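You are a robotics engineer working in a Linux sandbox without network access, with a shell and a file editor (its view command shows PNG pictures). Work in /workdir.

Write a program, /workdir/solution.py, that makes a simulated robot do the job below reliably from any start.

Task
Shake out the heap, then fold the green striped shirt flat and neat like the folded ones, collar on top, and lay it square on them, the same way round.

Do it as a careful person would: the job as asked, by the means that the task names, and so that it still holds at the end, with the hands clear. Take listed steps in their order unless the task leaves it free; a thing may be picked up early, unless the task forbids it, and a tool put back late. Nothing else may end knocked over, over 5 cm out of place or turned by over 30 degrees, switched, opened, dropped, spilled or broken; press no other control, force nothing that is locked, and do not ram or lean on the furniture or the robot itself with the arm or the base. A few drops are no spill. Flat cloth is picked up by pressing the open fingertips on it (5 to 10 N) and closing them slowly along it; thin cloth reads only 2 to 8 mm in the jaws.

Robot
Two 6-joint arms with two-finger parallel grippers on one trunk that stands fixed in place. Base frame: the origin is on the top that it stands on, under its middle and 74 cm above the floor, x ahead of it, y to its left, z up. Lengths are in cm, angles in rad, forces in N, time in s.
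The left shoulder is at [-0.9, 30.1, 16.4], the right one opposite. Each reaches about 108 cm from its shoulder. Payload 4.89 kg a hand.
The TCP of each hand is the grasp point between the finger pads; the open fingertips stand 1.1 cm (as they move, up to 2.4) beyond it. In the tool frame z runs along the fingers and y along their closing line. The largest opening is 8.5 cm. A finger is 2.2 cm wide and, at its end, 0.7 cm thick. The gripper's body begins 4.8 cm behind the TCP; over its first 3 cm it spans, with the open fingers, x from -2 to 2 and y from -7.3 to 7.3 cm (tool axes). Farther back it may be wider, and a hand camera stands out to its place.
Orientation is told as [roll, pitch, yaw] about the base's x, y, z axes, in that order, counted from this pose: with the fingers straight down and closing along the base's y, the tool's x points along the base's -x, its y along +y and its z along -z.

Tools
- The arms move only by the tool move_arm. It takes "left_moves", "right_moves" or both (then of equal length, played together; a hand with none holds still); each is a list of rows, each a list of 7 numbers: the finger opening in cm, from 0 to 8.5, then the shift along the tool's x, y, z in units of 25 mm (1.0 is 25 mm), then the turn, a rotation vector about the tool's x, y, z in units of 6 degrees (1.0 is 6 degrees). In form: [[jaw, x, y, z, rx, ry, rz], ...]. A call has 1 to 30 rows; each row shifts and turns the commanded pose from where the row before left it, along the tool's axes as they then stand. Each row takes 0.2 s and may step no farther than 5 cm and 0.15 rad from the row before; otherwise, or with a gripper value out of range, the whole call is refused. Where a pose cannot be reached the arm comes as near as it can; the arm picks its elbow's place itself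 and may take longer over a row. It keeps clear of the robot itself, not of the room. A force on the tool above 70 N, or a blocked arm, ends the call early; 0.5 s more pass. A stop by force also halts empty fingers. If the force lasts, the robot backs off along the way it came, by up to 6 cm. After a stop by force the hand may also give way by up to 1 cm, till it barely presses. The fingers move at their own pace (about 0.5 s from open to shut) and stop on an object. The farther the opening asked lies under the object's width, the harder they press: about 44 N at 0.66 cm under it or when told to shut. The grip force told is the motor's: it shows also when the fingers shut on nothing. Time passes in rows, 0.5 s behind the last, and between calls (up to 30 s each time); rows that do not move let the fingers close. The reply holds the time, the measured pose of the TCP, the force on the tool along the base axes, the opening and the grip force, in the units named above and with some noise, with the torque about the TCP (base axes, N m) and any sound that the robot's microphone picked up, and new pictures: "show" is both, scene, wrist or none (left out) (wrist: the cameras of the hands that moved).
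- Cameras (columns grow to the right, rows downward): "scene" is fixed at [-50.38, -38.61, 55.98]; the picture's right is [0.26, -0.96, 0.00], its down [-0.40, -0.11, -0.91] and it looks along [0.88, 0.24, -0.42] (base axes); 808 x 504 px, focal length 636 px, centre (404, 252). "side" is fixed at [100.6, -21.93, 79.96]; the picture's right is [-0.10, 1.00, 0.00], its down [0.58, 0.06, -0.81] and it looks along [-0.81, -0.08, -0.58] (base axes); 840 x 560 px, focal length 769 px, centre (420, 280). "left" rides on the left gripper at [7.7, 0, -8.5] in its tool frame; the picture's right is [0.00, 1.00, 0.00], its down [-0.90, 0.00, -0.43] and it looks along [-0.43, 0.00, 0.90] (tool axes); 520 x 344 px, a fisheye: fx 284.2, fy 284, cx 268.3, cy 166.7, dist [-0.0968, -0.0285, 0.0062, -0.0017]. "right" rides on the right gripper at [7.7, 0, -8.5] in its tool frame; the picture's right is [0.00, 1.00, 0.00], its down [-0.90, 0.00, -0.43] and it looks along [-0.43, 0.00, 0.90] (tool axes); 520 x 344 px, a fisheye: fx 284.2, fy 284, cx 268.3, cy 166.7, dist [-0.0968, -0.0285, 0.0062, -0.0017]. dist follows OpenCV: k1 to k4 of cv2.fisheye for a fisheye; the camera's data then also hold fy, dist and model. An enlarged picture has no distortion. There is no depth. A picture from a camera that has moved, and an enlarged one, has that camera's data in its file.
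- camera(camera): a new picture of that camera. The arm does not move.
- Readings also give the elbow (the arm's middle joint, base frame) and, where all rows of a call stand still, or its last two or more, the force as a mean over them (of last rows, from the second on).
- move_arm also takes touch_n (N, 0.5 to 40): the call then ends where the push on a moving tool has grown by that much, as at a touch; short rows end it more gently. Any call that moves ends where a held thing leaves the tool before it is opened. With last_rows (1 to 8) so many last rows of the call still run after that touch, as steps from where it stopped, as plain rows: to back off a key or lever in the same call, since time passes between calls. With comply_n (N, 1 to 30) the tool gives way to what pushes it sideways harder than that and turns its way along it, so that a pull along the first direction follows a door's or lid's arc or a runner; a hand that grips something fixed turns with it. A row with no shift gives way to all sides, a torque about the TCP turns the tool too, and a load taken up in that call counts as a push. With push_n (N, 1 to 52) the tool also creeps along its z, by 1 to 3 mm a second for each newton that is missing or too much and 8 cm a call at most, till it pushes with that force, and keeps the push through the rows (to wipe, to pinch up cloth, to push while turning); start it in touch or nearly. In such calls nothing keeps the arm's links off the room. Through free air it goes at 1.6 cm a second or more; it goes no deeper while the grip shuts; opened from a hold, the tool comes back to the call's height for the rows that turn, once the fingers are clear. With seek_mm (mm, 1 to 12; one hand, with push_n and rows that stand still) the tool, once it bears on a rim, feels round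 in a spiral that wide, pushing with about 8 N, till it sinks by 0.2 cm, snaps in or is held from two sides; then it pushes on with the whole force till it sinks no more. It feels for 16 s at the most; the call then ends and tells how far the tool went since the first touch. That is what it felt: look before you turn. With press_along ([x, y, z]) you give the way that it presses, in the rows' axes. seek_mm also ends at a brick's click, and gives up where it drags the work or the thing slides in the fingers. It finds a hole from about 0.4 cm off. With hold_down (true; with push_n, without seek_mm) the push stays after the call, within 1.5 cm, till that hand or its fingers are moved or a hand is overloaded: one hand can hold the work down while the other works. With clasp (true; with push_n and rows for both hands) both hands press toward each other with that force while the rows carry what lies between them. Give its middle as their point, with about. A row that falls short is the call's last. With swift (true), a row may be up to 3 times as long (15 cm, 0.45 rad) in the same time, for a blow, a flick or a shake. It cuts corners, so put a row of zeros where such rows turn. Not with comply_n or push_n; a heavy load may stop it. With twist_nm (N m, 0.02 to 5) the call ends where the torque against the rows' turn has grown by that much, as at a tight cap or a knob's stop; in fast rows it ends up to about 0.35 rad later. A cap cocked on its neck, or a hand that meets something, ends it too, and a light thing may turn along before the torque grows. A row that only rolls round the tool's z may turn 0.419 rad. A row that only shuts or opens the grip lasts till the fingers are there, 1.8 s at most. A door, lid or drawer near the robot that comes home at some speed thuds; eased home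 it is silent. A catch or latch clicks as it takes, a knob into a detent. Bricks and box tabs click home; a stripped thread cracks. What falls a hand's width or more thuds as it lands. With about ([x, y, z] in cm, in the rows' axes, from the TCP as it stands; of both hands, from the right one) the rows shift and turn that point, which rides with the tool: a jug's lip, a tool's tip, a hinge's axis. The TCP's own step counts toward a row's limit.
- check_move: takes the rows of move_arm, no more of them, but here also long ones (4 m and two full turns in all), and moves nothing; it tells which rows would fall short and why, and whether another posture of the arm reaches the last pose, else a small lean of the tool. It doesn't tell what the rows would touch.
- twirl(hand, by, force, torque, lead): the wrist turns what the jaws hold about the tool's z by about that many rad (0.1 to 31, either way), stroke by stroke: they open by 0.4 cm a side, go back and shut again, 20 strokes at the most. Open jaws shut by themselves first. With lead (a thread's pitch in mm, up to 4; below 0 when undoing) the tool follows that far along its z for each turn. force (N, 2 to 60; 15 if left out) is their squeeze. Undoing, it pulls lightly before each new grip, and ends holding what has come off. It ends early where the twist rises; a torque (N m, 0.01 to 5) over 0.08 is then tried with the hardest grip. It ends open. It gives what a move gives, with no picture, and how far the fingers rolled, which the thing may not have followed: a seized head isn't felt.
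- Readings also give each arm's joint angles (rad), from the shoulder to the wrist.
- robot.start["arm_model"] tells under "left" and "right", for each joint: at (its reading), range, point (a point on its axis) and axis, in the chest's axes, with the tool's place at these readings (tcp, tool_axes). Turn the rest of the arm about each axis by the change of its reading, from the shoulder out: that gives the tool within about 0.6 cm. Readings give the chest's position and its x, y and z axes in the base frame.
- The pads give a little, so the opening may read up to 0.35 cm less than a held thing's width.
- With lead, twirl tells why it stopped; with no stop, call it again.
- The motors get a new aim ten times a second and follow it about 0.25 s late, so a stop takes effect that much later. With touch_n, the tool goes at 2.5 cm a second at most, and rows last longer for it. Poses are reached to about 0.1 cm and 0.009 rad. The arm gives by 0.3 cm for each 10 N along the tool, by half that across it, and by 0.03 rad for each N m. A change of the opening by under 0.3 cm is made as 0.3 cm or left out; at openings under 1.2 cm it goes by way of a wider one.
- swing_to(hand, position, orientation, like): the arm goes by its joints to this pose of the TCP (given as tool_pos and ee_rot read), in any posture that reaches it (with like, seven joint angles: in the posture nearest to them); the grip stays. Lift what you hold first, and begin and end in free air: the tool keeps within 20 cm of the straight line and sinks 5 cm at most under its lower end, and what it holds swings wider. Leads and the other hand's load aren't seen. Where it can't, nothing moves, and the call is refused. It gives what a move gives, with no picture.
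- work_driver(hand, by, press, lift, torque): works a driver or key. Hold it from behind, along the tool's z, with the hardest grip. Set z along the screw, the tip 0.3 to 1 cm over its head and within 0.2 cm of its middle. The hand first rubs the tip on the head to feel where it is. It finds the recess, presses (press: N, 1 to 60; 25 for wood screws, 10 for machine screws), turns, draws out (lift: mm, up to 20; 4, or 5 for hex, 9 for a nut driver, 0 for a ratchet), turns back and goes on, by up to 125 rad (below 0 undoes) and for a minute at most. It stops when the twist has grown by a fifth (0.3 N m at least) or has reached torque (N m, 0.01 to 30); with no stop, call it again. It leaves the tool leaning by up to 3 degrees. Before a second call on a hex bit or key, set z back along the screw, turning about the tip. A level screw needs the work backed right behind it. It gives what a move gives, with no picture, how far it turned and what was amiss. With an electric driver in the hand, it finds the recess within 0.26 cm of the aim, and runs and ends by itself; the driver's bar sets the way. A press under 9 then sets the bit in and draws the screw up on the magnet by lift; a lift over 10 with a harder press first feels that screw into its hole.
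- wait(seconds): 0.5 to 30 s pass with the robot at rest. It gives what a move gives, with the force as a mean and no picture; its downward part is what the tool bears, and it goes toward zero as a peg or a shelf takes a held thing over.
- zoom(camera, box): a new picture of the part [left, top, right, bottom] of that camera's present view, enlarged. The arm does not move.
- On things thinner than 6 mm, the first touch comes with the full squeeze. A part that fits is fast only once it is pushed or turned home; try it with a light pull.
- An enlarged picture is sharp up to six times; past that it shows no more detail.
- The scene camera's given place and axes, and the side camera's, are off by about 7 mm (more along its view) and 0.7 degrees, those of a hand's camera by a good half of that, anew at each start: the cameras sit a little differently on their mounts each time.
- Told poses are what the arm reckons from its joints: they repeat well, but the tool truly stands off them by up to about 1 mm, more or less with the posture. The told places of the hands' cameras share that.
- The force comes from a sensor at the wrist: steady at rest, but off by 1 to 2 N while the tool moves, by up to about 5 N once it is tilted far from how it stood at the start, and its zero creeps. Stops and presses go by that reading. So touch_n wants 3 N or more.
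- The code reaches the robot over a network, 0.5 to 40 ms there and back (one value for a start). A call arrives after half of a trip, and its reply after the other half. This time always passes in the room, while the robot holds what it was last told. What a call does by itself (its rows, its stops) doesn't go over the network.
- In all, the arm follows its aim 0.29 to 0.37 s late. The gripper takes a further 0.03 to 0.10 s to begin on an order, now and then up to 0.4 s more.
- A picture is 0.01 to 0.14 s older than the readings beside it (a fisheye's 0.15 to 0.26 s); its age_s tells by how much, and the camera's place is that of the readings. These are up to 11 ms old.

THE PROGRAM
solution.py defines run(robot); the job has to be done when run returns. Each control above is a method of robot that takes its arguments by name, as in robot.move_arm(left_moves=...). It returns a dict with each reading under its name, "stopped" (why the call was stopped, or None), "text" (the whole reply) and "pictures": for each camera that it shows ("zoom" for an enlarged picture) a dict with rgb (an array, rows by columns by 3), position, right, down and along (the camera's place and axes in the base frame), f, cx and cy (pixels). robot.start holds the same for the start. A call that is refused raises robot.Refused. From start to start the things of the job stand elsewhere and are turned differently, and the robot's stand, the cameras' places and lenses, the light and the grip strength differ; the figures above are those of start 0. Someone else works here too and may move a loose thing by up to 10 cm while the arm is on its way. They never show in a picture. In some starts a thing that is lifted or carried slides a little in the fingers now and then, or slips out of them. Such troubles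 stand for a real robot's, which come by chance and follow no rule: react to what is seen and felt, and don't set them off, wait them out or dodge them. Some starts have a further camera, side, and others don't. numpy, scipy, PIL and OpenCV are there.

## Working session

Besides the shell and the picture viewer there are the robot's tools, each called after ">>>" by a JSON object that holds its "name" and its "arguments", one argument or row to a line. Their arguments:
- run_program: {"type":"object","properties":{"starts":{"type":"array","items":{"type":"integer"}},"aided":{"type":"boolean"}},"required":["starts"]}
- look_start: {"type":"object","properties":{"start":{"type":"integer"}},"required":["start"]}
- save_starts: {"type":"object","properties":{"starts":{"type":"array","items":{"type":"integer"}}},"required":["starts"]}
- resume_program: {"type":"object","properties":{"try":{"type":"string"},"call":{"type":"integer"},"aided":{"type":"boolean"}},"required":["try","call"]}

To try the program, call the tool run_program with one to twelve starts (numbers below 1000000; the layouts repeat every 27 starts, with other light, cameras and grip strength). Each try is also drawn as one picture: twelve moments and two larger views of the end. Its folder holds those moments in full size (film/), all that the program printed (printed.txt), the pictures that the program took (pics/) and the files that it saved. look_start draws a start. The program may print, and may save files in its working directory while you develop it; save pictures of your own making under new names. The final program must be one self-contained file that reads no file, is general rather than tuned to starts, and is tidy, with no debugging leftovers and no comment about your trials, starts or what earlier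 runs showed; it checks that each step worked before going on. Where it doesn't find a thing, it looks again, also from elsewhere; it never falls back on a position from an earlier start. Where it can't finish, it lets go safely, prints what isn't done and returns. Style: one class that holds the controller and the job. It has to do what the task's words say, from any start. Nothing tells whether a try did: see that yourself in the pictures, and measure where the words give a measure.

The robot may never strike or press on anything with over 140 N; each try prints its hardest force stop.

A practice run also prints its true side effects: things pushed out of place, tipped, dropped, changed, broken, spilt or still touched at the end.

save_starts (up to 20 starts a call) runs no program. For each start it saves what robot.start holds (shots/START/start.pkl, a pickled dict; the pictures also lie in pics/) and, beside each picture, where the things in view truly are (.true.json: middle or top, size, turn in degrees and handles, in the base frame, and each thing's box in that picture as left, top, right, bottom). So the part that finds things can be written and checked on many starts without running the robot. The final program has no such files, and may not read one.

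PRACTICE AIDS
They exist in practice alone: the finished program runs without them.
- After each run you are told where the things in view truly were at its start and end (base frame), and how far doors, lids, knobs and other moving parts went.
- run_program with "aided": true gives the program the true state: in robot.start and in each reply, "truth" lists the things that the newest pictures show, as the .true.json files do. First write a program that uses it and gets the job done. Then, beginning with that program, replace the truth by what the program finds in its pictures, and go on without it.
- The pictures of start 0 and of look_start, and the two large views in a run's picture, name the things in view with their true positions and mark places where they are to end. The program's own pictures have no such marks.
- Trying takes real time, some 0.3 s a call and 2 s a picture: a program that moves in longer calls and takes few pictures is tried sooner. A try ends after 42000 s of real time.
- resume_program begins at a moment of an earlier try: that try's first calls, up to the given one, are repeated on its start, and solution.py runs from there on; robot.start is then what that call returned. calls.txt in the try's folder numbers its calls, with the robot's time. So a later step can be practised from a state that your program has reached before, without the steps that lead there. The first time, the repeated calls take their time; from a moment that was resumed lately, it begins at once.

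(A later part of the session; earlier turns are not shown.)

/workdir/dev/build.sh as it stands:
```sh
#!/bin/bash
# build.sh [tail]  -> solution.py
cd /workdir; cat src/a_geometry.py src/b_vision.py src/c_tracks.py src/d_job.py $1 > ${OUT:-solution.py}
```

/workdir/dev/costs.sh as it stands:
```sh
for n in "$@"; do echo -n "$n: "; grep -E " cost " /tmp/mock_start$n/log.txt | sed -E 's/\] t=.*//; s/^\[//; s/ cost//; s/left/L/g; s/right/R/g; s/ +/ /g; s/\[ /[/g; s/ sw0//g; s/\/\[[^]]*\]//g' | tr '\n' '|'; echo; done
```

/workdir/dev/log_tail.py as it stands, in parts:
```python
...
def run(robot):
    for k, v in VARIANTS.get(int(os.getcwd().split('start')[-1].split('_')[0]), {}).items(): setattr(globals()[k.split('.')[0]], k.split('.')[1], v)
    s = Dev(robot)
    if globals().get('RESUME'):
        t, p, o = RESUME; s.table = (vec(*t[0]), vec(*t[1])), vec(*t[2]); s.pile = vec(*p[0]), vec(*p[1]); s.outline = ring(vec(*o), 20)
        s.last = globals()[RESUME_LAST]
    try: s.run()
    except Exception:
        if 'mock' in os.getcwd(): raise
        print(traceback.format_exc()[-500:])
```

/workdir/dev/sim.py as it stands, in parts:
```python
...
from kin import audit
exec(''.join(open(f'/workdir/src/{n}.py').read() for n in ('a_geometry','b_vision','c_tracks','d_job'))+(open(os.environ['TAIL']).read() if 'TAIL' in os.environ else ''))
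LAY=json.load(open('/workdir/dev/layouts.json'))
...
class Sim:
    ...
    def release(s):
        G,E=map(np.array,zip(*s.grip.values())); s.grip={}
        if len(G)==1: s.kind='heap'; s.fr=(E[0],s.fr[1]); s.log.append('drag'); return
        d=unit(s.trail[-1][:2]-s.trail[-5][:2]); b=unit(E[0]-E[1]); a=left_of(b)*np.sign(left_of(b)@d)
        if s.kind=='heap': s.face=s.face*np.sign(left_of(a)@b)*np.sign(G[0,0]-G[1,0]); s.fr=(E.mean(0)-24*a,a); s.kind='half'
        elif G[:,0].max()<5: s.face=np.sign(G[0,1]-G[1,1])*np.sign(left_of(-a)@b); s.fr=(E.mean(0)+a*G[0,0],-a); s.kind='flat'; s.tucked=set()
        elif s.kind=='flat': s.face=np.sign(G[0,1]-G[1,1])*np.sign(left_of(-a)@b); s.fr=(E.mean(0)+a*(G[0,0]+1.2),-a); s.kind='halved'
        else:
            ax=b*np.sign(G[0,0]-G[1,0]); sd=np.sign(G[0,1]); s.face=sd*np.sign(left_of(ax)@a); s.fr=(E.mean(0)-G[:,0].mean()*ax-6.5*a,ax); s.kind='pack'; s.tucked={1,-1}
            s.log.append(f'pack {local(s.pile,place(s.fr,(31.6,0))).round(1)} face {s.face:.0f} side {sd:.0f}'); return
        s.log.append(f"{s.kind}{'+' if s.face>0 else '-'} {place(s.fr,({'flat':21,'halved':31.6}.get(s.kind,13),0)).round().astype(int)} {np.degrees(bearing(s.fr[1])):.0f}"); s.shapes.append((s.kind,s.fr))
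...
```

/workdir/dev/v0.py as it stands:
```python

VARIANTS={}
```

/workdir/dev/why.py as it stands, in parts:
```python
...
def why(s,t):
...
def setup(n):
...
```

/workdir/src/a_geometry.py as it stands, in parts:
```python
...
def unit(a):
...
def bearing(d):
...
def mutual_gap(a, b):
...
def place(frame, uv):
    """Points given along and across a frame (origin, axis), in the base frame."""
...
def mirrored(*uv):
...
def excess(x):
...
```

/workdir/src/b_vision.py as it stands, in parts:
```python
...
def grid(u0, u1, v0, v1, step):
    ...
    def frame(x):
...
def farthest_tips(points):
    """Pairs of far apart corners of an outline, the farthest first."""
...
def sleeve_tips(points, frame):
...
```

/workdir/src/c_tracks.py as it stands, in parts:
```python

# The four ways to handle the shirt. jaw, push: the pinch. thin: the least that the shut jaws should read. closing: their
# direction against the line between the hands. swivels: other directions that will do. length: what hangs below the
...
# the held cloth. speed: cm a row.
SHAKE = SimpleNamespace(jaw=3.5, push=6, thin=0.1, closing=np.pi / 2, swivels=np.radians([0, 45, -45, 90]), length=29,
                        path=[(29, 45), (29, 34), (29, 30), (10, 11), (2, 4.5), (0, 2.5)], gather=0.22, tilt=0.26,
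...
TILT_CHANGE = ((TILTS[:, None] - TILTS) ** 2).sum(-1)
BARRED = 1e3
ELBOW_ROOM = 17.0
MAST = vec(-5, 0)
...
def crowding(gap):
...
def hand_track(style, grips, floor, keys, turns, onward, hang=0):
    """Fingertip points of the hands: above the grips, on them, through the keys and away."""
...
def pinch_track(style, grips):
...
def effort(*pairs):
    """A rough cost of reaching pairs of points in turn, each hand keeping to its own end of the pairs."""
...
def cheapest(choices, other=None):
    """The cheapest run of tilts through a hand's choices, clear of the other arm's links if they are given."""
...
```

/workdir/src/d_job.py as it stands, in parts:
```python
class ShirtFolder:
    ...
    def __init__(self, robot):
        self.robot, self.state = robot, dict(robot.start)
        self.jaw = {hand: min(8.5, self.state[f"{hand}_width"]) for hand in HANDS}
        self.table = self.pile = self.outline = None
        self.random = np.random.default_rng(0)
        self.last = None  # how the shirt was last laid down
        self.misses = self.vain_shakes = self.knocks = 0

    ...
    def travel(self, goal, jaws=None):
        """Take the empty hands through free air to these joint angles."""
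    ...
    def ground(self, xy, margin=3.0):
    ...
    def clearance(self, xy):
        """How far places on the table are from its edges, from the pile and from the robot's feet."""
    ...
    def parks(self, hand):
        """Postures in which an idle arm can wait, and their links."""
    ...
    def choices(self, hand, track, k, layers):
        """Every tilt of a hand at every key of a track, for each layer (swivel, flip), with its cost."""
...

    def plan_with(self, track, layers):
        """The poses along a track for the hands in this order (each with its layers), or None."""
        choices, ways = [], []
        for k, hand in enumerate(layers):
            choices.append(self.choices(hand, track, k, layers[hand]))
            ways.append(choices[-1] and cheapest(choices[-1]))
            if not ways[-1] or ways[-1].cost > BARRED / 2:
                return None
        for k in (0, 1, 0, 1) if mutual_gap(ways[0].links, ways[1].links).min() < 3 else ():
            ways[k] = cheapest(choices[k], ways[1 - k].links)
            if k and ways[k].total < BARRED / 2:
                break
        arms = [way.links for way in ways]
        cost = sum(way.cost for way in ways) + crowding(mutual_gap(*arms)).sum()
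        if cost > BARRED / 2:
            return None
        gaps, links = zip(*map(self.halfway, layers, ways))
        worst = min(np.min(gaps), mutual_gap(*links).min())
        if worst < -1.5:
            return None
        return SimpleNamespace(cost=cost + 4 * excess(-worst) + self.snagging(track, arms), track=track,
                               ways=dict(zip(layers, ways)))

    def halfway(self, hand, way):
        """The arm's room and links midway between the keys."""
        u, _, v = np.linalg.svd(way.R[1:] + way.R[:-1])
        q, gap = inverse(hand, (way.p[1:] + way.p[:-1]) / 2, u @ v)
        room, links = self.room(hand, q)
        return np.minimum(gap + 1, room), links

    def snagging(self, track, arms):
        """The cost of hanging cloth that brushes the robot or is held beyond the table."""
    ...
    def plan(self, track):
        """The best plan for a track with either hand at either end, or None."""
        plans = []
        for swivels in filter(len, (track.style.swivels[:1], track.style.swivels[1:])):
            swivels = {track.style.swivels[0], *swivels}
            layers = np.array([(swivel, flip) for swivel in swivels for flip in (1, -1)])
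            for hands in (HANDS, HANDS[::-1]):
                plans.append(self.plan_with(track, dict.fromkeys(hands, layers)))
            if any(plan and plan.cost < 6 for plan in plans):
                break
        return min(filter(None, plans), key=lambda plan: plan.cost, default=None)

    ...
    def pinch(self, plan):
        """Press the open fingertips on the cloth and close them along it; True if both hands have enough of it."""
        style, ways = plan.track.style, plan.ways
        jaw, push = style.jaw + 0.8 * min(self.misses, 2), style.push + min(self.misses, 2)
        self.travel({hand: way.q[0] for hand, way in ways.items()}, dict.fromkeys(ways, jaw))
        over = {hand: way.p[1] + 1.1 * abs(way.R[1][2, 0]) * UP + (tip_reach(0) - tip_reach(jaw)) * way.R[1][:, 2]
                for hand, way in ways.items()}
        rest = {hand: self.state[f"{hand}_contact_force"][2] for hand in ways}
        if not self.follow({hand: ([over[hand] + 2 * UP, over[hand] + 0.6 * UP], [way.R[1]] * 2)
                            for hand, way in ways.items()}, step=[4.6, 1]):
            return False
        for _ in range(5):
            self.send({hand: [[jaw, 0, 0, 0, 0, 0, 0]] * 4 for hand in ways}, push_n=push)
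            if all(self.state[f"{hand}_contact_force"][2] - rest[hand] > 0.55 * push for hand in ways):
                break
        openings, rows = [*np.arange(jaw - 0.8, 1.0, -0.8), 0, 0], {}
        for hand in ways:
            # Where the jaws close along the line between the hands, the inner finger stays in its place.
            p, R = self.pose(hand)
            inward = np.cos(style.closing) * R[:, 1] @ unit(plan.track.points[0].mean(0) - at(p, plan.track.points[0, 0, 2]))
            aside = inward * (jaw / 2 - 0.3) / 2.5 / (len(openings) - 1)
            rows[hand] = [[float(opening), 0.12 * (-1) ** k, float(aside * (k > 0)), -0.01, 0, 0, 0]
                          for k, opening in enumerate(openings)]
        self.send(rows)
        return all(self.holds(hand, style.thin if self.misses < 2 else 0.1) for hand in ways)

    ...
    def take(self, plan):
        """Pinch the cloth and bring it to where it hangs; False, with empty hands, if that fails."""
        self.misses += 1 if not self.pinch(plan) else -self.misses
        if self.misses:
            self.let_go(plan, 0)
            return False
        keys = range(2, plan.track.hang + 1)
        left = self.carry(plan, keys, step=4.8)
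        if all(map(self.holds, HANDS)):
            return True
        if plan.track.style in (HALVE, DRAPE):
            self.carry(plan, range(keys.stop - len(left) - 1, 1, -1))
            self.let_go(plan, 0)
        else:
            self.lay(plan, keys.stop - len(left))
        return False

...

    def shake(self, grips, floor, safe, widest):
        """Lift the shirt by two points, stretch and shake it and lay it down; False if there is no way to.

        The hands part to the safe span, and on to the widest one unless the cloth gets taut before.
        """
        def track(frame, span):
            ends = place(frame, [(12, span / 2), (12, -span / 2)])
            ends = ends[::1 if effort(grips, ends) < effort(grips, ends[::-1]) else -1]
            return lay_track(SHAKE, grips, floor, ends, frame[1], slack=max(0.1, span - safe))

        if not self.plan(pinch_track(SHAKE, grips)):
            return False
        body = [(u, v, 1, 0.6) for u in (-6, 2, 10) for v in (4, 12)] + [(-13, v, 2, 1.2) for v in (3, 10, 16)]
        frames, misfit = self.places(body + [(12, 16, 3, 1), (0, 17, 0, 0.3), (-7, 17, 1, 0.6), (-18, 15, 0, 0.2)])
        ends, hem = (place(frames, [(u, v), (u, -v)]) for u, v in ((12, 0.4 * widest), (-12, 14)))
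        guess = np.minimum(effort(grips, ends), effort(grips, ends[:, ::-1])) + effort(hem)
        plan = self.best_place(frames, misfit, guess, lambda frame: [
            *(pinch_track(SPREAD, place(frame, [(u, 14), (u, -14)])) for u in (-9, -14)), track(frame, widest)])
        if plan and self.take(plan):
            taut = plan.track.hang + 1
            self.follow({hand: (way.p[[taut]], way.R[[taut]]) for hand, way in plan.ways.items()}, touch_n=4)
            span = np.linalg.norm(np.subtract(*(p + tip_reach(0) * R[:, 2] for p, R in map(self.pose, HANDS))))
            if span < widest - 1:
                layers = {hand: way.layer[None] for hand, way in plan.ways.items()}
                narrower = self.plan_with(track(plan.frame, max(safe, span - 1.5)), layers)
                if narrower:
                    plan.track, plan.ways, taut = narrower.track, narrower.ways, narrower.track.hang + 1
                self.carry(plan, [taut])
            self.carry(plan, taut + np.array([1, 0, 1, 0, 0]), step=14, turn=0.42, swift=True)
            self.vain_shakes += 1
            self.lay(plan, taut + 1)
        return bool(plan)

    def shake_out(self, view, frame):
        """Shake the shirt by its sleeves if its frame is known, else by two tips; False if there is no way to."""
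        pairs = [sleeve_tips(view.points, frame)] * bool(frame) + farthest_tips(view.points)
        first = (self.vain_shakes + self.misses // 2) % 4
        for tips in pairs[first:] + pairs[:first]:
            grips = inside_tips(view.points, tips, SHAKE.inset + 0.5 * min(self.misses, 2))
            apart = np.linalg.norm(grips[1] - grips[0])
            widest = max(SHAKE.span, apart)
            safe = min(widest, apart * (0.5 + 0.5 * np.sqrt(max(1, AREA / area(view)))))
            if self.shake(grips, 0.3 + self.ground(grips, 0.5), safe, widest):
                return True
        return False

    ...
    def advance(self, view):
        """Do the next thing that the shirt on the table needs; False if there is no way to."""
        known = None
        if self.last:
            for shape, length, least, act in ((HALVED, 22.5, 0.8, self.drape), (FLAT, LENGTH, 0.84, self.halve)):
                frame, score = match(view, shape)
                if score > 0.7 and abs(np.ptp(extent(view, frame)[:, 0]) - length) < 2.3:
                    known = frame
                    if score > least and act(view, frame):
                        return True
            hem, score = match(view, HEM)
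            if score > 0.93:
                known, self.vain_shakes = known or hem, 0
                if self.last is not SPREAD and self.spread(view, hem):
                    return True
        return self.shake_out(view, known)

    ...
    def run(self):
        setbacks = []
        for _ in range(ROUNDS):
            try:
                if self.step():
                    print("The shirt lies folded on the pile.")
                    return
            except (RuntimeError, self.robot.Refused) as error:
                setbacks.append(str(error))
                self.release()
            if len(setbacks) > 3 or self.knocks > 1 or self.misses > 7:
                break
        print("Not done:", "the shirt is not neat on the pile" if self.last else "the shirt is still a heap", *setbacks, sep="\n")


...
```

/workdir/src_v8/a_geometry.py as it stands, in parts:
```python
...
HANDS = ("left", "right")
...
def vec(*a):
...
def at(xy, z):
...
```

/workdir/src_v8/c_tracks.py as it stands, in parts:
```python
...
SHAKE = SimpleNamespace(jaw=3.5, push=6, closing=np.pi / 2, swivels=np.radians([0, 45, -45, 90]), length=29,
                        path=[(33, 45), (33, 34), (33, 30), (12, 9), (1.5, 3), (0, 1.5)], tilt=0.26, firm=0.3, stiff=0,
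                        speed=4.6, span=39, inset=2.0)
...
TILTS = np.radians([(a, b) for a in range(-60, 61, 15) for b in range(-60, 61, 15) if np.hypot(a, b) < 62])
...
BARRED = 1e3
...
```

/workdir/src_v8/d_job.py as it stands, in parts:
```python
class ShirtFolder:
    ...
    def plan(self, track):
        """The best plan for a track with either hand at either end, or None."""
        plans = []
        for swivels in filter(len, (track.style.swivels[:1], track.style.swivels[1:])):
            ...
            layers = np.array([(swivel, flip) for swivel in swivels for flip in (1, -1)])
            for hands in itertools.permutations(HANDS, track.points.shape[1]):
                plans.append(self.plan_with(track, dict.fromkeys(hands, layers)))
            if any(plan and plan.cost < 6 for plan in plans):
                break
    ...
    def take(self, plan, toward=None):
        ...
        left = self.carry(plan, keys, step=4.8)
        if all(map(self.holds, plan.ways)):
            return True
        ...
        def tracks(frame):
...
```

```bash
cd /workdir; cat > dev/ed.py <<'E'
def sub(path, old, new, count=1):
    s=open(path).read(); assert s.count(old)>=1,(path,old[:60]); open(path,'w').write(s.replace(old,new,count))
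def between(path, a, b, new):
    s=open(path).read(); i=s.index(a); j=s.index(b,i) if b else len(s); open(path,'w').write(s[:i]+new+s[j:])
A,B,C,D=(f'/workdir/src/{n}.py' for n in ('a_geometry','b_vision','c_tracks','d_job')); T='/workdir/dev/log_tail.py'
E
python - <<'E'
exec(open('dev/ed.py').read())
sub(D,"pairs = [sleeve_tips(view.points, frame)] * bool(frame) + farthest_tips(view.points)","pairs = ([sleeve_tips(view.points, frame)] if frame else []) + farthest_tips(view.points)")
sub(D,"        self.last = None  # how the shirt was last laid down\n","        self.shaken, self.last = False, None\n")
sub(D,"            self.vain_shakes += 1\n","            self.shaken, self.vain_shakes = True, self.vain_shakes + 1\n")
sub(D,"        if self.last:\n            for shape","        if self.shaken:\n            for shape")
sub(D,'on the pile" if self.last else','on the pile" if self.shaken else')
sub(T,"s.last = globals()[RESUME_LAST]","s.shaken, s.last = True, globals()[RESUME_LAST]")
E
cat > dev/mockall.sh <<'E'
cd /workdir; cat dev/v0.py dev/log_tail.py > /tmp/tail0.py; TAIL=/tmp/tail0.py TB=${TB:-200} OMP_NUM_THREADS=1 python dev/sim.py "$@" | grep -v "^The shirt lies" | tail -${TL:-60}; bash dev/costs.sh "$@"; grep -H -E "RELEASE|inspect False" $(for n in "$@"; do echo /tmp/mock_start$n/log.txt; done) | cut -c1-400 | head
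E
bash dev/mockall.sh 0 1 && time bash dev/mockall.sh $(seq 0 26)
```

```text
0 t=104 cpu=25  half+ [13 30] 135 | flat+ [41 44] 150 | halved+ [38 41] 90 | pack [ 0.2 -0.5] face 1 side -1
1 t=102 cpu=17  half+ [28 -8] -135 | flat+ [ 29 -13] -150 | halved+ [ 29 -13] -165 | pack [ 0.3 -0.5] face 1 side -1
0: shake 8.6 R [30 0] L sw45 [11 -11]|spread 5.7 R [0 0] L [-15 0]|halve 1.8 R [0 0] L [0 0]|drape 1.1 R [15 0] L [0 0]|
1: shake 1.4 L [15 0] R [0 0]|spread 2.1 R [0 0] L [0 0]|halve 0.7 R [0 0] L [0 0]|drape 4.5 R [15 0] L [-15 0]|
0 t=104 cpu=27  half+ [13 30] 135 | flat+ [41 44] 150 | halved+ [38 41] 90 | pack [ 0.2 -0.5] face 1 side -1
1 t=102 cpu=19  half+ [28 -8] -135 | flat+ [ 29 -13] -150 | halved+ [ 29 -13] -165 | pack [ 0.3 -0.5] face 1 side -1
2 t=99 cpu=19  half- [34  4] -120 | flat+ [44  8] 0 | halved+ [50  5] -15 | pack [0.2 0.5] face 1 side 1
3 t=101 cpu=15  half+ [ 28 -17] -120 | flat+ [ 32 -10] -135 | halved+ [ 35 -13] -135 | pack [0.1 0.5] face 1 side 1
4 t=95 cpu=16  half+ [ 31 -17] -135 | flat+ [ 32 -10] -135 | halved+ [ 35 -10] -135 | pack [0.2 0.4] face 1 side 1
5 t=105 cpu=22  half+ [ 22 -17] -135 | flat+ [ 29 -15] -90 | halved+ [ 23 -13] -105 | pack [0.2 0.5] face 1 side 1
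6 t=109 cpu=18  half+ [29 -8] -105 | flat+ [ 29 -16] -105 | halved+ [ 32 -10] 165 | pack [0.2 0.5] face 1 side 1
7 t=104 cpu=31  half+ [38 39] 105 | flat+ [53 35] 150 | halved+ [41 35] 90 | pack [ 0.2 -0.5] face 1 side -1
8 t=100 cpu=15  half+ [ 28 -17] -120 | flat+ [ 32 -10] -135 | halved+ [ 35 -13] -135 | pack [0.2 0.4] face 1 side 1
9 t=99 cpu=16  half+ [28 -8] -135 | flat+ [ 29 -13] -150 | halved+ [ 32 -16] -105 | pack [0.2 0.5] face 1 side 1
10 t=94 cpu=15  half+ [ 34 -20] -135 | flat+ [ 33 -16] -165 | halved+ [ 38 -19] -120 | pack [0.4 0.4] face 1 side 1
11 t=100 cpu=16  half+ [31 -4] 180 | flat+ [ 26 -13] 165 | halved+ [29 -7] 165 | pack [0.2 0.5] face 1 side 1
12 t=99 cpu=17  half+ [ 19 -29] -135 | flat+ [ 26 -15] -90 | halved+ [ 23 -13] -105 | pack [0.2 0.5] face 1 side 1
13 t=104 cpu=16  half- [34 15] 150 | flat+ [44  5] -45 | halved+ [53 -1] -45 | pack [0.2 0.5] face 1 side 1
14 t=96 cpu=13  half+ [ 31 -17] -135 | flat+ [ 41 -19] -150 | halved+ [ 41 -19] -120 | pack [ 0.1 -0.5] face 1 side -1
15 t=96 cpu=14  half+ [ 40 -34] -165 | flat+ [ 50 -31] -150 | halved+ [ 44 -22] -135 | pack [0.2 0.5] face 1 side 1
16 t=94 cpu=14  half+ [ 37 -20] -135 | flat+ [ 47 -31] -120 | halved+ [ 44 -22] -105 | pack [0.2 0.5] face 1 side 1
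17 t=100 cpu=15  half- [34 11] 150 | flat+ [41  5] -30 | halved+ [50  2] -30 | pack [0.2 0.5] face 1 side 1
18 t=109 cpu=18  half+ [ 28 -14] -135 | flat+ [ 29 -10] -150 | halved+ [29 -7] -135 | pack [-0.   0.5] face 1 side 1
19 t=118 cpu=19  half+ [ 22 -20] -135 | flat+ [ 29 -18] -90 | halved+ [ 29 -16] 30 | pack [0.3 0.5] face 1 side 1
20 t=106 cpu=15  half+ [ 28 -14] -135 | flat+ [ 29 -10] -150 | halved+ [26 -4] -165 | pack [0.2 0.5] face 1 side 1
21 t=113 cpu=15  half+ [ 22 -20] -135 | flat+ [ 29 -18] -90 | halved+ [ 32 -13] -0 | pack [0.2 0.5] face 1 side 1
22 t=96 cpu=13  half+ [ 31 -17] -135 | flat+ [ 32 -10] -135 | halved+ [ 32 -16] -105 | pack [0.1 0.5] face 1 side 1
23 t=106 cpu=13  half- [36 -7] -0 | flat+ [ 32 -19] -90 | halved+ [ 32 -16] -45 | pack [0.1 0.5] face 1 side 1
24 t=114 cpu=16  half+ [ 22 -17] -135 | flat+ [ 29 -15] -90 | halved+ [ 29 -10] -15 | pack [0.2 0.5] face 1 side 1
25 t=96 cpu=12  half+ [ 31 -17] -135 | flat+ [ 35 -13] -135 | halved+ [ 38 -19] -135 | pack [0.2 0.5] face 1 side 1
26 t=104 cpu=13  half+ [28 -4] 180 | flat+ [ 32 -19] -90 | halved+ [ 32 -16] -45 | pack [0.2 0.5] face 1 side 1
0: shake 8.6 R [30 0] L sw45 [11 -11]|spread 5.7 R [0 0] L [-15 0]|halve 1.8 R [0 0] L [0 0]|drape 1.1 R [15 0] L [0 0]|
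1: shake 1.4 L [15 0] R [0 0]|spread 2.1 R [0 0] L [0 0]|halve 0.7 R [0 0] L [0 0]|drape 4.5 R [15 0] L [-15 0]|
2: shake 6.7 L sw45 [-21 21] R [-15 0]|spread 0.9 R [0 0] L [0 0]|halve 0.2 L [0 0] R [0 0]|drape 1.9 L [15 0] R [0 0]|
3: shake 1.9 L [15 0] R [0 0]|spread 1.2 R [0 0] L [0 0]|halve 0.2 R [0 0] L [0 0]|drape 2.8 L [15 0] R [0 0]|
4: shake 1.3 R [15 0] L [0 0]|spread 1.2 R [0 0] L [0 0]|halve 0.3 R [0 0] L [0 0]|drape 2.5 L [15 0] R [0 0]|
5: shake 5.1 L [15 0] R sw-45 [11 11]|spread 3.7 L [-15 0] R [0 0]|halve 2.5 L [15 0] R [15 0]|drape 1.9 L [15 0] R [0 0]|
6: shake 1.6 L [15 0] R [0 0]|spread 3.0 L [0 0] R [0 0]|halve 0.7 R [0 0] L [0 0]|drape 1.8 R [15 0] L [0 0]|
7: shake 12.5 R sw90 [0 30] L sw45 [11 -11]|spread 1.5 R [0 0] L [0 0]|halve 1.3 R [0 0] L [0 0]|drape 1.0 R [15 0] L [0 0]|
8: shake 1.9 L [15 0] R [0 0]|spread 1.2 R [0 0] L [0 0]|halve 0.2 R [0 0] L [0 0]|drape 2.4 L [15 0] R [0 0]|
9: shake 1.4 L [15 0] R [0 0]|spread 2.1 R [0 0] L [0 0]|halve 0.7 R [0 0] L [0 0]|drape 3.8 L [15 0] R [0 0]|
10: shake 1.2 L [15 0] R [0 0]|spread 2.3 R [0 0] L [0 0]|halve 0.4 R [0 0] L [0 0]|drape 1.0 L [15 0] R [0 0]|
11: shake 0.7 L [15 0] R [0 0]|spread 1.3 R [0 0] L [0 0]|halve 0.9 R [-15 0] L [0 0]|drape 1.7 R [15 0] L [0 0]|
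12: shake 5.3 R [0 0] L [-30 0]|spread 4.4 R [0 0] L [0 0]|halve 2.4 L [15 0] R [15 0]|drape 2.2 L [15 0] R [0 0]|
13: shake 6.1 L sw45 [-21 21] R [-15 0]|spread 0.5 R [0 0] L [0 0]|halve 0.3 L [0 0] R [0 0]|drape 2.1 L [15 0] R [0 0]|
14: shake 1.1 L [15 0] R [0 0]|spread 1.2 R [0 0] L [0 0]|halve 0.3 R [0 0] L [0 0]|drape 4.4 L [15 0] R [0 0]|
15: shake 1.2 L [15 0] R [0 0]|spread 1.4 R [0 0] L [0 0]|halve 0.2 R [0 0] L [0 0]|drape 1.2 L [15 0] R [0 0]|
16: shake 1.3 L [15 0] R [0 0]|spread 1.4 R [0 0] L [0 0]|halve 0.3 R [0 0] L [0 0]|drape 1.0 L [15 0] R [0 0]|
17: shake 6.3 L [-30 0] R [-30 0]|spread 0.7 R [0 0] L [0 0]|halve 0.2 L [0 0] R [0 0]|drape 1.7 L [15 0] R [0 0]|
18: shake 5.3 R [-15 0] L [-30 0]|spread 1.8 R [0 0] L [0 0]|halve 0.4 R [0 0] L [0 0]|drape 13.6 R sw20 [28 -10] L sw-20 [-28 -10]|
19: shake 6.2 L [15 0] R sw-45 [21 21]|spread 3.1 R [0 0] L [0 0]|halve 2.9 L [0 0] R [15 0]|drape 2.9 R sw-20 [14 5] L [0 0]|
20: shake 3.7 R [30 0] L [15 0]|spread 1.8 R [0 0] L [0 0]|halve 0.8 R [0 0] L [0 0]|drape 8.9 R [30 0] L [0 0]|
21: shake 2.2 L [15 0] R [0 0]|spread 3.1 R [0 0] L [0 0]|halve 2.2 L [0 0] R [15 0]|drape 2.8 R [15 0] L [0 0]|
22: shake 1.2 L [15 0] R [0 0]|spread 1.2 R [0 0] L [0 0]|halve 0.9 R [0 0] L [0 0]|drape 1.7 L [15 0] R [0 0]|
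23: shake 1.1 L [15 0] R [0 0]|spread 1.8 L [0 0] R [15 0]|halve 1.4 L [0 0] R [15 0]|drape 3.2 L [15 0] R [0 0]|
24: shake 6.4 L [30 0] R sw-45 [11 11]|spread 4.0 L [-15 0] R [0 0]|halve 1.3 L [0 0] R [0 0]|drape 2.1 L [15 0] R [0 0]|
25: shake 1.4 R [15 0] L [0 0]|spread 1.6 R [0 0] L [0 0]|halve 0.3 R [0 0] L [0 0]|drape 1.3 L [15 0] R [0 0]|
26: shake 0.7 L [15 0] R [0 0]|spread 1.4 R [0 0] L [0 0]|halve 1.4 L [0 0] R [15 0]|drape 1.5 L [15 0] R [0 0]|
real	3m50.627s
user	7m8.096s
sys	0m4.927s
```

View /workdir/dev/m1.jpg

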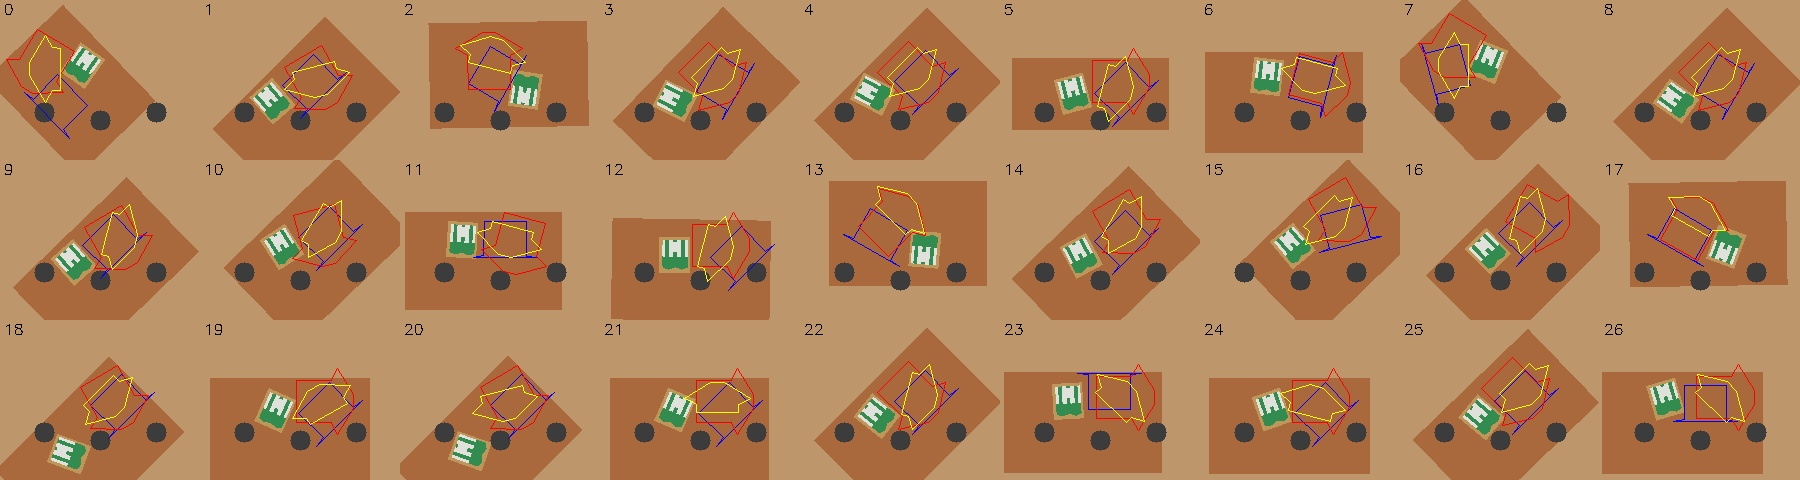

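```bash
cd /workdir; cat > dev/why2.py <<'E'
exec(open('/workdir/dev/why.py').read())
class W(ShirtFolder):
    def best_place(s,frames,misfit,guess,tracks,tries=150):
        s.k=0
        def tr(frame):
            t=tracks(frame); i=np.argmin(np.linalg.norm(frames[0][:,0]-frame[0],axis=1)+np.linalg.norm(frames[1][:,0]-frame[1],axis=1)); s.k+=1
            P=[s.plan(x) for x in t]
            if s.k<int(os.environ.get('N',12)) or all(P):
                print(s.k,frame[0],round(np.degrees(bearing(frame[1]))),f'misfit {misfit[i]:.1f} guess {guess[i]:.1f}',[p and round(float(p.cost),1) for p in P],t[-1].points[1,:,:2].round().tolist(),t[-1].points[-2,:,:2].round().tolist())
                if all(P[:-1]) and not P[-1] and s.k<int(os.environ.get('M',6)): why(s,t[-1])
            return t
        if s.last is globals().get(os.environ.get('LAST','x')): super().best_place(frames,misfit,guess,tr,tries); raise SystemExit
        return super().best_place(frames,misfit,guess,tracks,tries)
W(Sim(int(sys.argv[1]))).run()
E
python dev/why2.py 12; python dev/why2.py 0
```

```text
The shirt lies folded on the pile.
The shirt lies folded on the pile.
```

```bash
cd /workdir; sed -i "s/globals().get(os.environ.get('LAST','x'))/globals().get(os.environ.get('LAST','x'),None)/; s/^class W(ShirtFolder)/class Why(ShirtFolder)/; s/^W(Sim/Why(Sim/" dev/why2.py; sed -i "s/if s.last is globals().get(os.environ.get('LAST','x'),None)/if s.last is eval(os.environ.get('LAST','None'))/" dev/why2.py; python dev/why2.py 12; python dev/why2.py 0
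```

```text
1 [ 23. -19.] 75 misfit 0.0 guess 0.2 [2.8, None, 6.4] [[17.0, -16.0], [27.0, -28.0]] [[11.0, -3.0], [41.0, -11.0]]
2 [ 23. -16.] -105 misfit 0.0 guess 0.3 [3.2, 2.9, 4.8] [[17.0, -16.0], [27.0, -28.0]] [[5.0, -24.0], [35.0, -32.0]]
3 [ 26. -10.] 90 misfit 0.0 guess 0.8 [0.5, 2.3, None] [[17.0, -16.0], [27.0, -28.0]] [[11.0, 2.0], [41.0, 2.0]]
     left 1007 [(16, 11, 2, 10)] | right 2  of 17 hang 8
     right 1008 [(16, 11, 2, 10)] | left 0  of 17 hang 8
4 [ 20. -25.] -105 misfit 0.4 guess 0.6 [0.2, 0.7, None] [[17.0, -16.0], [27.0, -28.0]] [[2.0, -33.0], [32.0, -41.0]]
     left 0  | right 2  | mutual [(14, -0.9), (15, -0.9)] plan None of 16 hang 7
     right 2011 [(14, 2, -33, 2), (15, 2, -33, 10)] | left 0  of 16 hang 7
5 [ 29. -13.] 0 misfit 0.0 guess 1.2 [2.4, 4.5, 6.5] [[17.0, -16.0], [27.0, -28.0]] [[41.0, 2.0], [41.0, -28.0]]
6 [ 23. -16.] -30 misfit 0.0 guess 1.7 [3.7, 2.3, 6.0] [[17.0, -16.0], [27.0, -28.0]] [[41.0, -9.0], [26.0, -35.0]]
7 [ 20. -16.] -135 misfit 0.0 guess 2.0 [0.3, 0.1, 5.4] [[17.0, -16.0], [27.0, -28.0]] [[1.0, -14.0], [22.0, -35.0]]
8 [ 26. -13.] 180 misfit 0.0 guess 2.1 [0.1, 0.0, 5.8] [[17.0, -16.0], [27.0, -28.0]] [[14.0, 2.0], [14.0, -28.0]]
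9 [ 20. -16.] 45 misfit 0.0 guess 2.1 [0.8, 2.7, None] [[17.0, -16.0], [27.0, -28.0]] [[18.0, 3.0], [39.0, -18.0]]
10 [ 20. -28.] -135 misfit 0.0 guess 2.1 [0.3, 0.1, 5.3] [[17.0, -16.0], [27.0, -28.0]] [[1.0, -26.0], [22.0, -47.0]]
1 [35. 47.] -15 misfit 0.2 guess 0.5 [None, None, None] [[19.0, -14.0], [8.0, -19.0]] [[51.0, 59.0], [43.0, 29.0]]
2 [26. 47.] 180 misfit 0.0 guess 0.9 [1.2, 0.1, None] [[19.0, -14.0], [8.0, -19.0]] [[14.0, 62.0], [14.0, 32.0]]
     left 0  | right 4387 [(0, 8, -19, 10), (1, 8, -19, 0), (4, 8, -19, 32), (5, 8, -19, 45)] of 23 hang 14
     right unreachable keys [14 15 16 17 18] | left 1  of 23 hang 14
3 [35. 44.] 180 misfit 0.2 guess 0.9 [0.1, 0.1, None] [[19.0, -14.0], [8.0, -19.0]] [[23.0, 59.0], [23.0, 29.0]]
     left 0  | right 4387 [(0, 8, -19, 10), (1, 8, -19, 0), (4, 8, -19, 32), (5, 8, -19, 45)] of 23 hang 14
     right unreachable keys [14 15 16 17 18] | left 0  of 23 hang 14
4 [ 17. -10.] 150 misfit 0.1 guess 1.8 [6.9, 4.8, None] [[19.0, -14.0], [8.0, -19.0]] [[14.0, 9.0], [-1.0, -17.0]]
     left 0  | right 8720 [(0, 8, -19, 10), (1, 8, -19, 0), (4, 8, -19, 32), (5, 8, -19, 45), (8, 22, -35, 45), (9, 22, -35, 34), (10, 22, -35, 30), (11, 14, -30, 20)] of 16 hang 7
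     right 3  | left 0  | mutual [(0, -1.3), (1, -1.3)] plan None of 16 hang 7
5 [ 20. -10.] -30 misfit 1.1 guess 1.3 [None, None, None] [[19.0, -14.0], [8.0, -19.0]] [[38.0, -3.0], [23.0, -29.0]]
6 [35. 38.] -75 misfit 0.3 guess 2.3 [None, None, None] [[19.0, -14.0], [8.0, -19.0]] [[53.0, 30.0], [23.0, 22.0]]
7 [35. 50.] 150 misfit 1.2 guess 1.5 [0.3, 0.1, None] [[19.0, -14.0], [8.0, -19.0]] [[32.0, 69.0], [17.0, 43.0]]
8 [ 17. -10.] 60 misfit 1.5 guess 1.3 [None, None, None] [[19.0, -14.0], [8.0, -19.0]] [[10.0, 8.0], [36.0, -7.0]]
9 [32. 47.] 15 misfit 0.0 guess 2.9 [None, None, None] [[19.0, -14.0], [8.0, -19.0]] [[40.0, 65.0], [48.0, 35.0]]
10 [41. 41.] -15 misfit 2.7 guess 0.2 [3.6, None, None] [[19.0, -14.0], [8.0, -19.0]] [[57.0, 53.0], [49.0, 23.0]]
11 [20. -7.] -120 misfit 2.2 guess 0.8 [0.4, 0.1, None] [[19.0, -14.0], [8.0, -19.0]] [[1.0, -10.0], [27.0, -25.0]]
17 [20. 35.] 135 misfit 2.7 guess 1.4 [0.9, 0.2, 9.4] [[19.0, -14.0], [8.0, -19.0]] [[22.0, 54.0], [1.0, 33.0]]
19 [ 8. 20.] 75 misfit 0.7 guess 4.0 [0.4, 0.7, 13.7] [[19.0, -14.0], [8.0, -19.0]] [[26.0, 28.0], [-4.0, 36.0]]
47 [14. 29.] 135 misfit 2.8 guess 4.6 [0.9, 0.4, 8.6] [[19.0, -14.0], [8.0, -19.0]] [[16.0, 48.0], [-5.0, 27.0]]
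48 [35. 44.] 90 misfit 0.0 guess 7.5 [4.1, 2.3, 11.7] [[19.0, -14.0], [8.0, -19.0]] [[50.0, 56.0], [20.0, 56.0]]
```

```bash
cd /workdir; cat > /tmp/w3.py <<'E'
exec(open('/workdir/dev/why.py').read())
for n in range(27):
    s=setup(n); C=np.array(LAY[str(n)]['heap']['own_corners'])[2:,:2]; g=C+1.5*unit(C.mean(0)-C); t=pinch_track(SHAKE,g); p=s.plan(t)
    print(n,g.round().tolist(),p and round(float(p.cost),1),p and [(h,np.degrees(w.layer[0]).round(),np.degrees(np.arccos(-w.R[0][2,2])).round()) for h,w in p.ways.items()])
    if not p:
        lay=np.array([(a,f) for a in SHAKE.swivels for f in (1,-1)])
        for hands in (HANDS,HANDS[::-1]):
            cs=[s.choices(h,t,k,lay) for k,h in enumerate(hands)]
            print(hands,[c and [(np.degrees(c.layers[i,0]).round(),np.degrees(TILTS[j,0]).round(),round(float(c.cost[i,:2,j].sum()),1)) for i,j in zip(*np.nonzero(c.cost[:,:2].sum(1)<500))][:12] for c in cs])
E
python /tmp/w3.py | sed 's/np.float64//g' | cut -c1-600
```

```text
0 [[15.0, -7.0], [12.0, -25.0]] None None
('left', 'right') [[((0.0), (0.0), 0.1), ((0.0), (15.0), 0.3), ((0.0), (30.0), 1.9), ((0.0), (0.0), 0.1), ((0.0), (15.0), 0.3), ((0.0), (30.0), 2.0), ((45.0), (15.0), 2.4), ((45.0), (30.0), 3.9), ((45.0), (15.0), 2.9), ((-45.0), (-30.0), 4.0), ((-45.0), (-15.0), 2.6), ((-45.0), (15.0), 2.7)], []]
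('right', 'left') [[((-45.0), (-30.0), 3.9)], [((0.0), (-30.0), 2.1), ((0.0), (-15.0), 0.3), ((0.0), (0.0), 0.0), ((0.0), (15.0), 0.3), ((0.0), (-30.0), 2.2), ((0.0), (-15.0), 0.3), ((0.0), (0.0), 0.1), ((0.0), (15.0), 0.4), ((45.0), (-15.0), 2.2), ((45.0), (0.0), 2.0), ((45.0), (15.0), 2.2), ((45.0), (30.0), 3.9)]]
1 [[29.0, -13.0], [46.0, -17.0]] 0.3 [('left', (0.0), (15.0)), ('right', (0.0), (0.0))]
2 [[28.0, 14.0], [16.0, 27.0]] 4.6 [('right', (0.0), (30.0)), ('left', (0.0), (30.0))]
3 [[36.0, -14.0], [53.0, -19.0]] 0.3 [('left', (0.0), (15.0)), ('right', (0.0), (0.0))]
4 [[31.0, -6.0], [49.0, -7.0]] 0.3 [('left', (0.0), (15.0)), ('right', (0.0), (0.0))]
5 [[22.0, -17.0], [27.0, -33.0]] 3.0 [('left', (0.0), (15.0)), ('right', (-45.0), (15.0))]
6 [[25.0, -5.0], [35.0, -19.0]] 0.2 [('left', (0.0), (0.0)), ('right', (0.0), (0.0))]
7 [[20.0, -5.0], [14.0, -21.0]] 9.6 [('right', (90.0), (30.0)), ('left', (45.0), (15.0))]
8 [[30.0, -10.0], [46.0, -15.0]] 0.3 [('left', (0.0), (15.0)), ('right', (0.0), (0.0))]
9 [[33.0, -10.0], [47.0, -20.0]] 0.3 [('left', (0.0), (15.0)), ('right', (0.0), (0.0))]
10 [[38.0, -17.0], [51.0, -28.0]] 0.3 [('left', (0.0), (15.0)), ('right', (0.0), (0.0))]
11 [[23.0, -9.0], [32.0, -24.0]] 0.2 [('left', (0.0), (0.0)), ('right', (0.0), (0.0))]
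12 [[17.0, -15.0], [28.0, -29.0]] 2.7 [('right', (0.0), (0.0)), ('left', (0.0), (30.0))]
13 [[26.0, 11.0], [15.0, 25.0]] 4.7 [('right', (0.0), (30.0)), ('left', (0.0), (30.0))]
14 [[35.0, -7.0], [48.0, -18.0]] 0.3 [('left', (0.0), (15.0)), ('right', (0.0), (0.0))]
15 [[50.0, -23.0], [65.0, -31.0]] 0.3 [('left', (0.0), (15.0)), ('right', (0.0), (0.0))]
16 [[43.0, -24.0], [59.0, -30.0]] 0.3 [('left', (0.0), (15.0)), ('right', (0.0), (0.0))]
17 [[17.0, 8.0], [6.0, 22.0]] 4.5 [('right', (0.0), (0.0)), ('left', (-45.0), (30.0))]
18 [[13.0, 4.0], [28.0, -5.0]] 2.9 [('left', (-45.0), (15.0)), ('right', (0.0), (0.0))]
19 [[14.0, -15.0], [21.0, -31.0]] 4.7 [('left', (0.0), (15.0)), ('right', (-45.0), (30.0))]
20 [[17.0, -0.0], [35.0, -2.0]] 2.5 [('left', (45.0), (0.0)), ('right', (0.0), (0.0))]
21 [[23.0, -16.0], [33.0, -30.0]] 0.3 [('left', (0.0), (0.0)), ('right', (0.0), (0.0))]
22 [[41.0, -14.0], [58.0, -16.0]] 0.3 [('left', (0.0), (15.0)), ('right', (0.0), (0.0))]
23 [[25.0, -5.0], [37.0, -18.0]] 0.2 [('left', (0.0), (0.0)), ('right', (0.0), (0.0))]
24 [[22.0, -14.0], [28.0, -31.0]] 4.1 [('left', (0.0), (30.0)), ('right', (0.0), (30.0))]
25 [[42.0, -11.0], [59.0, -16.0]] 0.3 [('left', (0.0), (15.0)), ('right', (0.0), (0.0))]
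26 [[27.0, -2.0], [29.0, -19.0]] 0.2 [('left', (0.0), (0.0)), ('right', (0.0), (0.0))]
```

```bash
cd /workdir; python - <<'E'
exec(open('dev/ed.py').read())
between(D,'    def plan_with(','    def halfway(','''    def plan_with(self, track, layers):
        """The poses along a track for the hands in this order (each with its layers), or None."""
        choices, ways, park = [], [], {}
        for k, hand in enumerate(layers):
            choices.append(self.choices(hand, track, k, layers[hand]))
            ways.append(choices[-1] and cheapest(choices[-1]))
            if not ways[-1] or ways[-1].cost > BARRED / 2:
                return None
        if len(ways) == 1:
            idle = next(hand for hand in HANDS if hand not in layers)
            q, links = self.parks(idle)
            j = mutual_gap(ways[0].links, links[:, None]).min(1).argmax()
            park[idle], other = q[j], np.broadcast_to(links[j], ways[0].links.shape)
        else:
            for k in (0, 1, 0, 1) if mutual_gap(ways[0].links, ways[1].links).min() < 3 else ():
                ways[k] = cheapest(choices[k], ways[1 - k].links)
                if k and ways[k].total < BARRED / 2:
                    break
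            other = ways[1].links
        cost = sum(way.cost for way in ways) + crowding(mutual_gap(ways[0].links, other)).sum()
        if cost > BARRED / 2:
            return None
        gaps, links = zip(*map(self.halfway, layers, ways))
        worst = min(np.min(gaps), mutual_gap(links[0], other[1:] if park else links[1]).min())
        if worst < -1.5:
            return None
        cost += 4 * excess(-worst) + self.snagging(track, (ways[0].links, other))
        return SimpleNamespace(cost=cost, track=track, park=park, ways=dict(zip(layers, ways)))

''')
sub(D,'''            for hands in (HANDS, HANDS[::-1]):
                plans''','''            for hands in itertools.permutations(HANDS, track.points.shape[1]):
                plans''')
sub(D,"self.travel({hand: way.q[0] for hand, way in ways.items()}, dict.fromkeys(ways, jaw))","self.travel({**plan.park, **{hand: way.q[0] for hand, way in ways.items()}}, dict.fromkeys(ways, jaw))")
sub(D,"if all(map(self.holds, HANDS)):","if all(map(self.holds, plan.ways)):")
sub(D,"True if both hands have enough of it","True if every hand has enough of it")
sub(D,'''        if not self.plan(pinch_track(SHAKE, grips)):
            return False
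        body = [(u, v, 1, 0.6) for u in (-6, 2, 10) for v in (4, 12)] + [(-13, v, 2, 1.2) for v in (3, 10, 16)]
''','''        if not self.plan(pinch_track(SHAKE, grips)):
            return False
        body = [(u, v, 2, 0.6) for u in (-6, 3, 12) for v in (4, 11)] + [(-13, v, 2, 1.2) for v in (3, 10, 16)]
''')
sub(D,'''            apart = np.linalg.norm(grips[1] - grips[0])
            widest = max(SHAKE.span, apart)
''','''            apart = np.linalg.norm(grips[1] - grips[0])
            easy = self.plan(pinch_track(SHAKE, grips))
            if not (easy and easy.cost < AWKWARD) and self.last is not DRAG and self.drag(view, grips):
                return True
            widest = max(SHAKE.span, apart)
''')
sub(D,'''    def shake(self, grips''','''    def drag(self, view, grips):
        """Slide the shirt with one hand to where these two grips are easy to reach; False if there is no way to."""
        core = view.xy.reshape(-1, 2)[ndimage.distance_transform_edt(view.mask).argmax()]
        shifts = grid(-24, 25, -24, 25, 3.0).reshape(-1, 1, 2)
        frames = core + shifts, np.broadcast_to(vec(1, 0), shifts.shape)
        misfit = (0.3 * excess(3 - self.clearance(self.outline + shifts)).sum(1) + 0.04 * np.linalg.norm(shifts[:, 0], axis=1)
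                  + 0.3 * excess(8 - self.clearance(core + shifts * np.linspace(0, 1, 5)[:, None])).sum(1))
        floor = 1.0 + self.ground(core, 0.5)
        plan = self.best_place(frames, misfit, effort(grips + shifts), lambda frame: [
            pinch_track(SHAKE, grips + frame[0] - core),
            hand_track(DRAG, core[None], floor, [at([core], floor + 1.5), at([frame[0]], 2.5), at([frame[0]], 1.5)],
                       [0.0] * 3, np.zeros(2))])
        if not plan or np.linalg.norm(plan.frame[0] - core) < 4:
            return False
        if self.take(plan):
            self.lay(plan)
        return True

    def shake(self, grips''')
sub(C,'# The four ways','# The ways')
sub(C,'SHAKE = SimpleNamespace(','''DRAG = SimpleNamespace(jaw=6.5, push=6, thin=0.1, closing=np.pi / 2, swivels=np.radians([0, 45, -45, 90]), length=0,
                       tilt=0, firm=1.5, stiff=1, speed=2.5, outline=mirrored((-12, 12), (12, 12)))
SHAKE = SimpleNamespace(''')
sub(C,'BARRED = 1e3\n','AWKWARD, BARRED = 3.5, 1e3\n')
sub('dev/sim.py',"s.kind='heap'; s.fr=(E[0],s.fr[1]); s.log.append('drag')","s.log.append(f'drag {(E[0]-place(s.fr,G[0]*(1,s.face))).round()}'); s.fr=(s.fr[0]+E[0]-place(s.fr,G[0]*(1,s.face)),s.fr[1])")
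E
bash dev/mockall.sh 0 7 2 13 17 19 24 12 5
```

```text
0 t=119 cpu=12  drag [18.  9.] | half+ [34 44] -165 | flat+ [41 44] 150 | halved+ [38 41] 90 | pack [ 0.2 -0.5] face 1 side -1
7 t=124 cpu=15  drag [ 0. 12.] | half+ [40 41] 165 | flat+ [53 35] 150 | halved+ [41 35] 90 | pack [ 0.2 -0.5] face 1 side -1
2 t=118 cpu=14  drag [  9. -12.] | half- [34  7] -120 | flat+ [44  8] 0 | halved+ [50  5] -15 | pack [0.2 0.5] face 1 side 1
13 t=120 cpu=13  drag [  9. -12.] | half- [34 14] 150 | flat+ [44  5] -45 | halved+ [53 -1] -45 | pack [0.3 0.5] face 1 side 1
17 t=117 cpu=12  drag [21. -6.] | half- [34 11] 150 | flat+ [41  5] -30 | halved+ [50  2] -30 | pack [0.2 0.5] face 1 side 1
19 t=128 cpu=15  drag [ 9. 12.] | half+ [ 19 -13] 165 | flat+ [ 29 -19] -90 | halved+ [ 29 -16] 30 | pack [0.3 0.5] face 1 side 1
24 t=126 cpu=14  drag [6. 6.] | half+ [ 22 -17] -135 | flat+ [ 29 -15] -90 | halved+ [ 29 -10] -15 | pack [0.2 0.5] face 1 side 1
12 t=100 cpu=15  half+ [ 19 -17] -135 | flat+ [ 26 -15] -90 | halved+ [ 23 -13] -105 | pack [0.2 0.5] face 1 side 1
5 t=105 cpu=16  half+ [ 22 -17] -135 | flat+ [ 29 -15] -90 | halved+ [ 23 -13] -105 | pack [0.2 0.5] face 1 side 1
0: drag 0.0 L [0 0]|shake 3.7 L [15 0] R [15 0]|spread 5.2 R sw-30 [0 0] L [0 0]|halve 1.8 R [0 0] L [0 0]|drape 1.1 R [15 0] L [0 0]|
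7: drag 0.5 L [0 0]|shake 7.6 L [15 0] R sw-45 [21 21]|spread 1.4 R [0 0] L [0 0]|halve 1.3 R [0 0] L [0 0]|drape 1.0 R [15 0] L [0 0]|
2: drag 0.0 R [0 0]|shake 1.5 L [0 0] R [-15 0]|spread 1.3 R [0 0] L [15 0]|halve 0.2 L [0 0] R [0 0]|drape 1.9 L [15 0] R [0 0]|
13: drag 0.0 R [0 0]|shake 1.1 L [0 0] R [-15 0]|spread 0.5 R [0 0] L [0 0]|halve 0.3 L [0 0] R [0 0]|drape 2.1 L [15 0] R [0 0]|
17: drag 0.0 R [0 0]|shake 1.1 L [0 0] R [-15 0]|spread 0.7 R [0 0] L [0 0]|halve 0.2 L [0 0] R [0 0]|drape 1.7 L [15 0] R [0 0]|
19: drag 0.0 L [0 0]|shake 1.6 L [15 0] R [0 0]|spread 3.3 R [-15 0] L [0 0]|halve 2.9 L [0 0] R [15 0]|drape 2.8 R [15 0] L [0 0]|
24: drag 0.0 L [0 0]|shake 2.5 L [15 0] R [0 0]|spread 3.9 L [-15 0] R [0 0]|halve 1.3 L [0 0] R [0 0]|drape 2.1 L [15 0] R [0 0]|
12: shake 5.4 R [0 0] L [-30 0]|spread 4.2 R [0 0] L [0 0]|halve 2.4 L [15 0] R [15 0]|drape 2.2 L [15 0] R [0 0]|
5: shake 5.1 L [15 0] R sw-45 [11 11]|spread 3.7 L [-15 0] R [0 0]|halve 2.5 L [15 0] R [15 0]|drape 1.9 L [15 0] R [0 0]|
```

View /workdir/dev/m1.jpg

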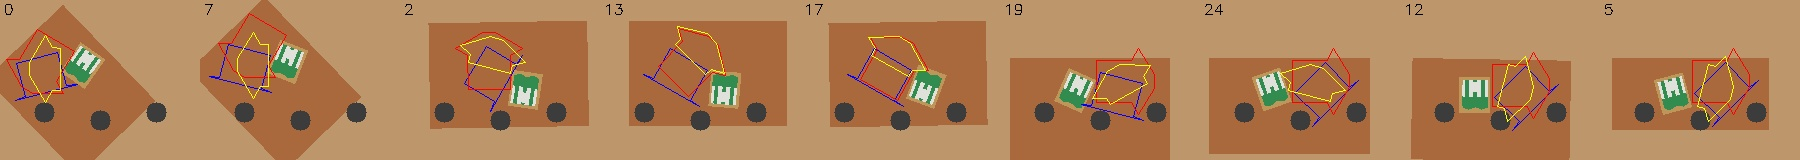

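```bash
cd /workdir; cat > dev/v9.py <<'E'

ROUNDS=8
_V2={'DRAPE.path':[(4,33),(4,29),(9.5,23.5),(17,16.2),(8.5,8.5),(1.5,3),(0,1.5)]}
VARIANTS={0:{},2:_V2,18:{},19:_V2,5:{},7:_V2}
E
cat dev/v9.py dev/log_tail.py > /tmp/tail.py; dev/build.sh /tmp/tail.py; python -c "import ast;ast.parse(open('solution.py').read())"
```

```text
(no output)
```

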